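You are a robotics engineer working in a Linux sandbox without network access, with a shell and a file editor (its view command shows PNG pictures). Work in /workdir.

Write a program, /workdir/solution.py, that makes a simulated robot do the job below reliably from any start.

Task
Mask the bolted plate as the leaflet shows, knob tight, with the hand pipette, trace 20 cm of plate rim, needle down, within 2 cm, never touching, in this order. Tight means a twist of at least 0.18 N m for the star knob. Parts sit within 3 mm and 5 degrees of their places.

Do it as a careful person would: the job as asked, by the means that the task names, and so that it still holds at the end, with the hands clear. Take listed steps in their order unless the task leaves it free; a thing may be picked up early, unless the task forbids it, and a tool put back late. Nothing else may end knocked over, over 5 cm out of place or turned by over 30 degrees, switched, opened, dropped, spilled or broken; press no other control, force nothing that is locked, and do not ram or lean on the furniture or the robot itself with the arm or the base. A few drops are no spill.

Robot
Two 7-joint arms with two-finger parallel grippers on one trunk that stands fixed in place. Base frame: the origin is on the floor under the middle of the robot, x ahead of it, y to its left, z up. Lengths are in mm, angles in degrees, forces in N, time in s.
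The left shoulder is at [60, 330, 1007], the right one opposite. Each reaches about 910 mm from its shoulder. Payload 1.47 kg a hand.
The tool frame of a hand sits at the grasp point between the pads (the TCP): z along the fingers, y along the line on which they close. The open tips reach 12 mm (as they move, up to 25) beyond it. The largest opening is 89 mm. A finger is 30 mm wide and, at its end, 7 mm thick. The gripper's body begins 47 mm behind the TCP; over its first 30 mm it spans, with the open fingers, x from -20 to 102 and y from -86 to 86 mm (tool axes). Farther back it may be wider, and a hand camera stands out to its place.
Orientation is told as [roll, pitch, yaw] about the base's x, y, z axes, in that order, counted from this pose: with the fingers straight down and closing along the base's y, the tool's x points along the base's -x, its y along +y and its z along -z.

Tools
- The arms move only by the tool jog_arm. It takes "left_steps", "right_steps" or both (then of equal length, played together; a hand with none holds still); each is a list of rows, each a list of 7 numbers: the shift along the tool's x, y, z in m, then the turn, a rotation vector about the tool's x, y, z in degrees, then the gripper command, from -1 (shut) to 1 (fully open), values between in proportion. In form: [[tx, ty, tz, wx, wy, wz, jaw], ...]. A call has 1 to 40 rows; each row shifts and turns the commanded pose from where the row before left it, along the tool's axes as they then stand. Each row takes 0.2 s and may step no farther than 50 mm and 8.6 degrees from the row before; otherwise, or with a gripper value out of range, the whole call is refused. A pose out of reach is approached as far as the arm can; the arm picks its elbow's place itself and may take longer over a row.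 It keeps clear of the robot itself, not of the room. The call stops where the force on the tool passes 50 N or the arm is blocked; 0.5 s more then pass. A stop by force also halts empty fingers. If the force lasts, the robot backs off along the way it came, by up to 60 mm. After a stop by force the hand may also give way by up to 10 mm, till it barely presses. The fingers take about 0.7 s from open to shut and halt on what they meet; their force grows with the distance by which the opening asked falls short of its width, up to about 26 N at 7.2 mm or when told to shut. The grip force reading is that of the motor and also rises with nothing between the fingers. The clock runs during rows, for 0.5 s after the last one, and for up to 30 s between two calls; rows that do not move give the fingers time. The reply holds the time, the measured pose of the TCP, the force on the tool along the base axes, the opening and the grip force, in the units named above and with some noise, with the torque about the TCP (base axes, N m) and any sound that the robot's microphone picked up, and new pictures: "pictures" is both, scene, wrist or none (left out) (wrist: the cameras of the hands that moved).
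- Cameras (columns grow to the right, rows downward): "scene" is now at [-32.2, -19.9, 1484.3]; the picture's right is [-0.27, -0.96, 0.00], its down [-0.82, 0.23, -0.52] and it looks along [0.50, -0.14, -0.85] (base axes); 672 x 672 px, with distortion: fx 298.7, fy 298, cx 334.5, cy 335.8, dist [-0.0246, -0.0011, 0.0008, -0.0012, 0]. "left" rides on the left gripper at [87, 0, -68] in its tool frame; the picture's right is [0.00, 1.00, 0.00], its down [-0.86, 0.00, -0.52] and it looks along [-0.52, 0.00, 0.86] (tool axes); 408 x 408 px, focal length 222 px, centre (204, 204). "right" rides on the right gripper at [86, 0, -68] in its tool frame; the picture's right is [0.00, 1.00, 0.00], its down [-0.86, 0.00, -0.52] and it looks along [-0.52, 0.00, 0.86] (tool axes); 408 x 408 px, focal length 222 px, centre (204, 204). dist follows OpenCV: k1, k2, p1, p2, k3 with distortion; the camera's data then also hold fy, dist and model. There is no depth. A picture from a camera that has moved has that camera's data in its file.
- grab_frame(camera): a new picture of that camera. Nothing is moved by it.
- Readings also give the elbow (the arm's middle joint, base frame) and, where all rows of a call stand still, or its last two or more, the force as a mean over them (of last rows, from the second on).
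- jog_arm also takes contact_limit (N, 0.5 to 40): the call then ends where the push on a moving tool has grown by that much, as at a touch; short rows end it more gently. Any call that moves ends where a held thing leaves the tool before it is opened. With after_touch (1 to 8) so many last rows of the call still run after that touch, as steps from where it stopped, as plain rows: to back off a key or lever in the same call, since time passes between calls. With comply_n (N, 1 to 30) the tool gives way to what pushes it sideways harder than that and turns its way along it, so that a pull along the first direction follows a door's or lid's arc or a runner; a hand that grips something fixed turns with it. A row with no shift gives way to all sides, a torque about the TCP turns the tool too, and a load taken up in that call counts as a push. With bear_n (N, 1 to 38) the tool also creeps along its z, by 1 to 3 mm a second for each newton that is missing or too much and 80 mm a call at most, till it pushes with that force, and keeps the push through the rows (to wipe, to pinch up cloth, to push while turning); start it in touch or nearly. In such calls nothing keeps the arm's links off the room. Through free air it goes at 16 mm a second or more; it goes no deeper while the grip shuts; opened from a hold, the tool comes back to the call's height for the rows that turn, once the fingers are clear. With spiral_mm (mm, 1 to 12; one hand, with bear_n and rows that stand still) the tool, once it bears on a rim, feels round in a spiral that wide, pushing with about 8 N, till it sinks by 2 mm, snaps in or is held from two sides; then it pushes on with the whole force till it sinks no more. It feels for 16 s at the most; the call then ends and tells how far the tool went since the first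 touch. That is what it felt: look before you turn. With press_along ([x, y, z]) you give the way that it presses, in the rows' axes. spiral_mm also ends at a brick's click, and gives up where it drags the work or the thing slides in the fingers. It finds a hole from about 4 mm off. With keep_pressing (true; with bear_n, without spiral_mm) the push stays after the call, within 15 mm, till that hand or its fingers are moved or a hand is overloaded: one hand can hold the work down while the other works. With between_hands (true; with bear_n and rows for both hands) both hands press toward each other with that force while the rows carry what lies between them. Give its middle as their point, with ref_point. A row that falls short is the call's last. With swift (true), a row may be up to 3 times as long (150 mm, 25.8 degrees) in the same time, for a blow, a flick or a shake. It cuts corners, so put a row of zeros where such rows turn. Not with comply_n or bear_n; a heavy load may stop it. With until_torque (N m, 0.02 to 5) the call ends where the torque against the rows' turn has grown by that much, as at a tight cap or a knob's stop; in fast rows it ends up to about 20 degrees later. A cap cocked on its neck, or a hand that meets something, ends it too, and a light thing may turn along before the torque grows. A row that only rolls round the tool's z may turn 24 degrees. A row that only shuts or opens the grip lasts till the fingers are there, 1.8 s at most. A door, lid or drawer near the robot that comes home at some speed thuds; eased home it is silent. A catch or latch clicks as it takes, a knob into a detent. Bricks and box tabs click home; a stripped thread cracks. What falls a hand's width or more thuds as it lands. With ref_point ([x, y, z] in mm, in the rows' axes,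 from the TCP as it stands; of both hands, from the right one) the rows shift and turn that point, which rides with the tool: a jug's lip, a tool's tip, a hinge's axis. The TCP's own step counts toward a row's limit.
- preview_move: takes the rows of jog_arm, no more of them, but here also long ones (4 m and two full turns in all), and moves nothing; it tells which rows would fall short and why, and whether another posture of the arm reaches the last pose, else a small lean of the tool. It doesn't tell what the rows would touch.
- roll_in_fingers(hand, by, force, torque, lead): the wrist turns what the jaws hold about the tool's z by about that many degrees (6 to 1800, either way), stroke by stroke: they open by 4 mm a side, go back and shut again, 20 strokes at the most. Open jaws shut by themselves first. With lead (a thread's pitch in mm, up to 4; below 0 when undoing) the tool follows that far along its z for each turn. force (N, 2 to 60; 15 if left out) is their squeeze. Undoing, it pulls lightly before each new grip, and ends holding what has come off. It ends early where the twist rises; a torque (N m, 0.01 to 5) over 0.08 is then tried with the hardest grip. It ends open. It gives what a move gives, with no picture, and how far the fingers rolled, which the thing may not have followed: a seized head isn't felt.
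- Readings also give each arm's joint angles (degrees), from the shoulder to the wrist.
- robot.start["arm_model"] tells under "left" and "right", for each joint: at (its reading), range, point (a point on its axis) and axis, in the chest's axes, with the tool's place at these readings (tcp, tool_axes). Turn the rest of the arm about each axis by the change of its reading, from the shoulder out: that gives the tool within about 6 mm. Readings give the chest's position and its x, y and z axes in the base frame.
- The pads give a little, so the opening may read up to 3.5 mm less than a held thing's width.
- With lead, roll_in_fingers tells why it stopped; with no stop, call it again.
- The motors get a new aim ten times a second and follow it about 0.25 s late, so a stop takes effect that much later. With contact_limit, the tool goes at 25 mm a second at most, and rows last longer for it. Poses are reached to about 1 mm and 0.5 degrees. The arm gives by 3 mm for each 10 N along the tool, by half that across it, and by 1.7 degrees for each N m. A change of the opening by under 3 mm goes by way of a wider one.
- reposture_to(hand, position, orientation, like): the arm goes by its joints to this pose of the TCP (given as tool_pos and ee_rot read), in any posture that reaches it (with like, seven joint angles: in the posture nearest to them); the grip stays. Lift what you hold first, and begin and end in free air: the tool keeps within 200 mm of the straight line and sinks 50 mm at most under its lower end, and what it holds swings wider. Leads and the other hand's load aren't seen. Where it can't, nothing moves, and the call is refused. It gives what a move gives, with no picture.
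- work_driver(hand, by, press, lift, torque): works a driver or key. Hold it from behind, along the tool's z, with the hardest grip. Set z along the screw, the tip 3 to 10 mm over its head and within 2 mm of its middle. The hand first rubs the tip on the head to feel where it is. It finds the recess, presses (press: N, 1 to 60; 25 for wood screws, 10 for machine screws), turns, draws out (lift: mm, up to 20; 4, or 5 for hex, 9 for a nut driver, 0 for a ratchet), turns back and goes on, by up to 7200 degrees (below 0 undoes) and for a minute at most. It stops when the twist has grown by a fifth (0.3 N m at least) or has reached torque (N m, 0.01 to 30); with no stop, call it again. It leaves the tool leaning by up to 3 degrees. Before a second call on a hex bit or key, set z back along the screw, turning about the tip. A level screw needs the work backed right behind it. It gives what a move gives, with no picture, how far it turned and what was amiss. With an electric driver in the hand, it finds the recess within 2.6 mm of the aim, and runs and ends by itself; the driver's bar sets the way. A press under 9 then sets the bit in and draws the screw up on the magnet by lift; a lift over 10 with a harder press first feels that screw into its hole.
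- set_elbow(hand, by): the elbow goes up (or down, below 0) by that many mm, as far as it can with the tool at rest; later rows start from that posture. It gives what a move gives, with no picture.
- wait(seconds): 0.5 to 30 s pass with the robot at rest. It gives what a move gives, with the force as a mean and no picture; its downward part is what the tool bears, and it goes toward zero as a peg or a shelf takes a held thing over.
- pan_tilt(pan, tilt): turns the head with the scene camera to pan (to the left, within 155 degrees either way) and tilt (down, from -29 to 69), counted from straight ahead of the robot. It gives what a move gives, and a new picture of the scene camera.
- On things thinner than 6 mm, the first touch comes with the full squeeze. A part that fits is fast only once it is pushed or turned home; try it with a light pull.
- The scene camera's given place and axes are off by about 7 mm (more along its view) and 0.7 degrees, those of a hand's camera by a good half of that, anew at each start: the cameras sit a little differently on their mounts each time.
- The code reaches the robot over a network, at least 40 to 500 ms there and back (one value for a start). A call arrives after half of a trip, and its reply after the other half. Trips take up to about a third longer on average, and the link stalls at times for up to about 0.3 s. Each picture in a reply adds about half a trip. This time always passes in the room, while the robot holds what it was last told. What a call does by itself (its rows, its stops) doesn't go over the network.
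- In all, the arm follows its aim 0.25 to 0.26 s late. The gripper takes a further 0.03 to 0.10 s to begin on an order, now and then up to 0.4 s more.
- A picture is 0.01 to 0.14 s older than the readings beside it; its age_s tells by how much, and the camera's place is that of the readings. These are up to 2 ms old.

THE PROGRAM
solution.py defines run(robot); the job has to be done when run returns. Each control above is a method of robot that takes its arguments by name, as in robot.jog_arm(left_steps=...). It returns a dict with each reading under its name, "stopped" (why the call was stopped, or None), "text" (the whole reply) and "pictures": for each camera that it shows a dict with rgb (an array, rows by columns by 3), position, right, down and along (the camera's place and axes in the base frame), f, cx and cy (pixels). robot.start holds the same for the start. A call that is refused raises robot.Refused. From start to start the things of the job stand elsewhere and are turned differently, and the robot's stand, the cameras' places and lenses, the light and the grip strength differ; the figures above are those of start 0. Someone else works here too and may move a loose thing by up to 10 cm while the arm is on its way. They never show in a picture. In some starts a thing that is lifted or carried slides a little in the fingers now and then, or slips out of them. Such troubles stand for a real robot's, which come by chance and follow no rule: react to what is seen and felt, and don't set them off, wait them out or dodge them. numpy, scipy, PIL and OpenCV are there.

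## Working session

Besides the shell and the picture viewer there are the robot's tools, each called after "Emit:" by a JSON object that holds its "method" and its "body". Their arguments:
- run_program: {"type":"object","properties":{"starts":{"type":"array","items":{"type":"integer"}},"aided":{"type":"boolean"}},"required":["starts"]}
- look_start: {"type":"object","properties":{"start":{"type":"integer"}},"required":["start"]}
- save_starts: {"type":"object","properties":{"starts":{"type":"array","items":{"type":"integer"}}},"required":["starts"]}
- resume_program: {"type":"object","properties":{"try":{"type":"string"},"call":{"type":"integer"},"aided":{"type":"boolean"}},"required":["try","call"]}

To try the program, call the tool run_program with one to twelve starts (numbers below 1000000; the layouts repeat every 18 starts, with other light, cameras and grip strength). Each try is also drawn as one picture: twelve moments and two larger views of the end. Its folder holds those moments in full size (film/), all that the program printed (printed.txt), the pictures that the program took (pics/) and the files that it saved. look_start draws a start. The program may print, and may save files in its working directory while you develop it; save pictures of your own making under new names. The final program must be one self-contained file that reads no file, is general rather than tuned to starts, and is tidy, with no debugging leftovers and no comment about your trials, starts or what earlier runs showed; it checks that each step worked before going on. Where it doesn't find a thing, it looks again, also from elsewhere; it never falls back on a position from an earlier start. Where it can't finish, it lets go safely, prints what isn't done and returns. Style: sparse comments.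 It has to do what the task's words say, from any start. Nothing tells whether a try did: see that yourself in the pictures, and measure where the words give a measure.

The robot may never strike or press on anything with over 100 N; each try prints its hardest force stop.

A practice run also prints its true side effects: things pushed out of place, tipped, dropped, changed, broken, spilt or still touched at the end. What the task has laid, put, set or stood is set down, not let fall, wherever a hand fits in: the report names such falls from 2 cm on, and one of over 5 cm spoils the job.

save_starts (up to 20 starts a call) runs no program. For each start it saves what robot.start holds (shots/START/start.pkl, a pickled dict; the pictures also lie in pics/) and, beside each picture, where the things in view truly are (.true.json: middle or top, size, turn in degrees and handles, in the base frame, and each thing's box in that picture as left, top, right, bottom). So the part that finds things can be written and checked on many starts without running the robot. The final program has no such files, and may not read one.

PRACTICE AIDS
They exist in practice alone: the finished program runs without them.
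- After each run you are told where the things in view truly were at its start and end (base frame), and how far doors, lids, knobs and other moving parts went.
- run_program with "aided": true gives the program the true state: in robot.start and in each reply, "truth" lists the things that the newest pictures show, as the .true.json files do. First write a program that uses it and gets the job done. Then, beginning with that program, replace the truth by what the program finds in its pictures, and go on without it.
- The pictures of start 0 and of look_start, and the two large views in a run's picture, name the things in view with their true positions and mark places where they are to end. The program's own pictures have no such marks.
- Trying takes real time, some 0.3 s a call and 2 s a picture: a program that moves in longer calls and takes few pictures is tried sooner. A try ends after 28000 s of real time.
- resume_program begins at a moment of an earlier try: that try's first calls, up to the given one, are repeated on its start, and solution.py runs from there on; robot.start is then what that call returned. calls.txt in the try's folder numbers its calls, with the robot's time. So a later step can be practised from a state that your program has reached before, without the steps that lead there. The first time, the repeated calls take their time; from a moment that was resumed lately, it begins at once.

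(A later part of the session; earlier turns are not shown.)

View /workdir/dev/o.png

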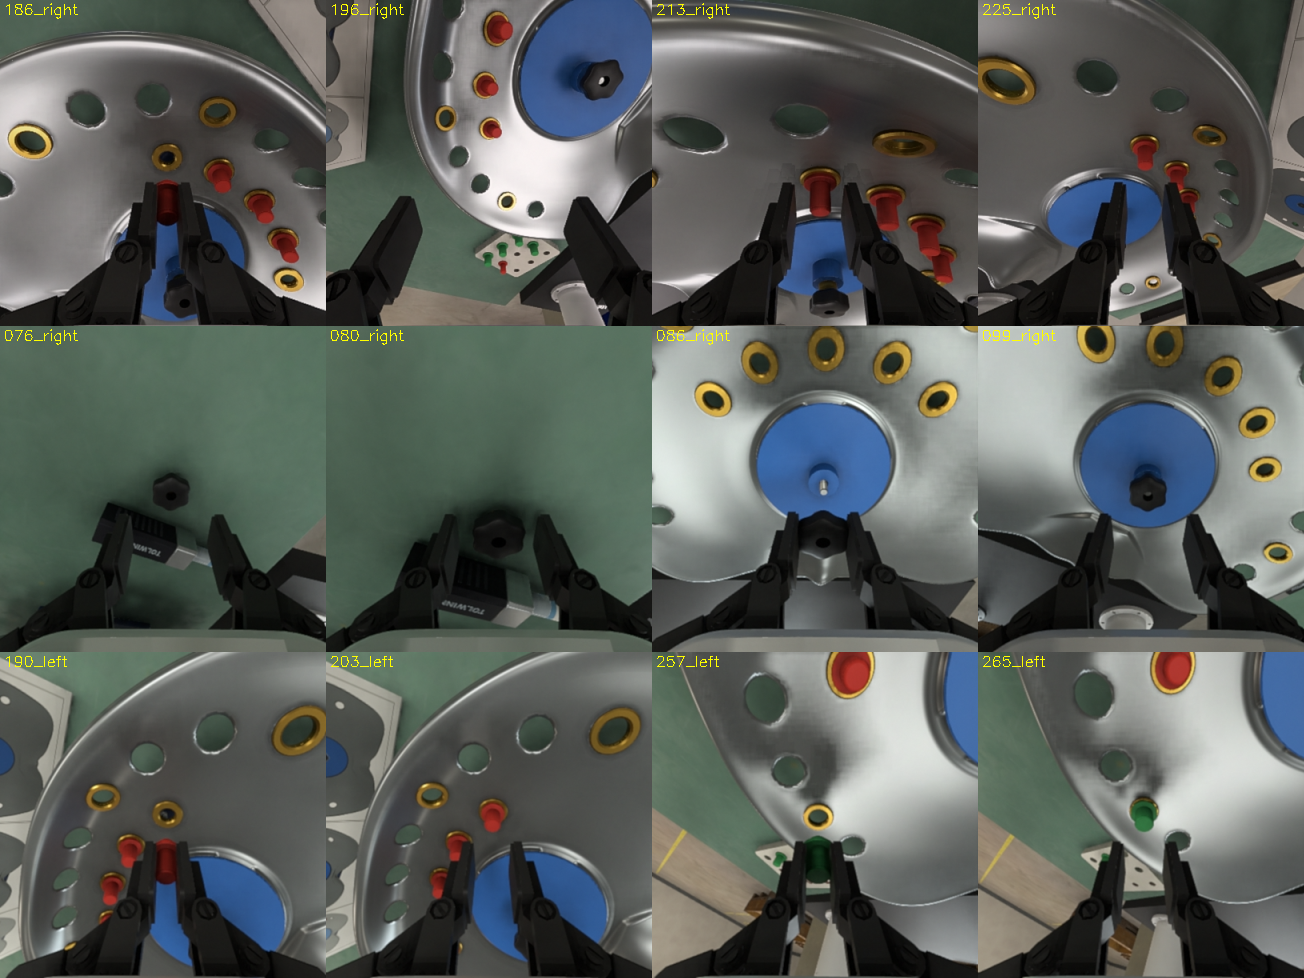

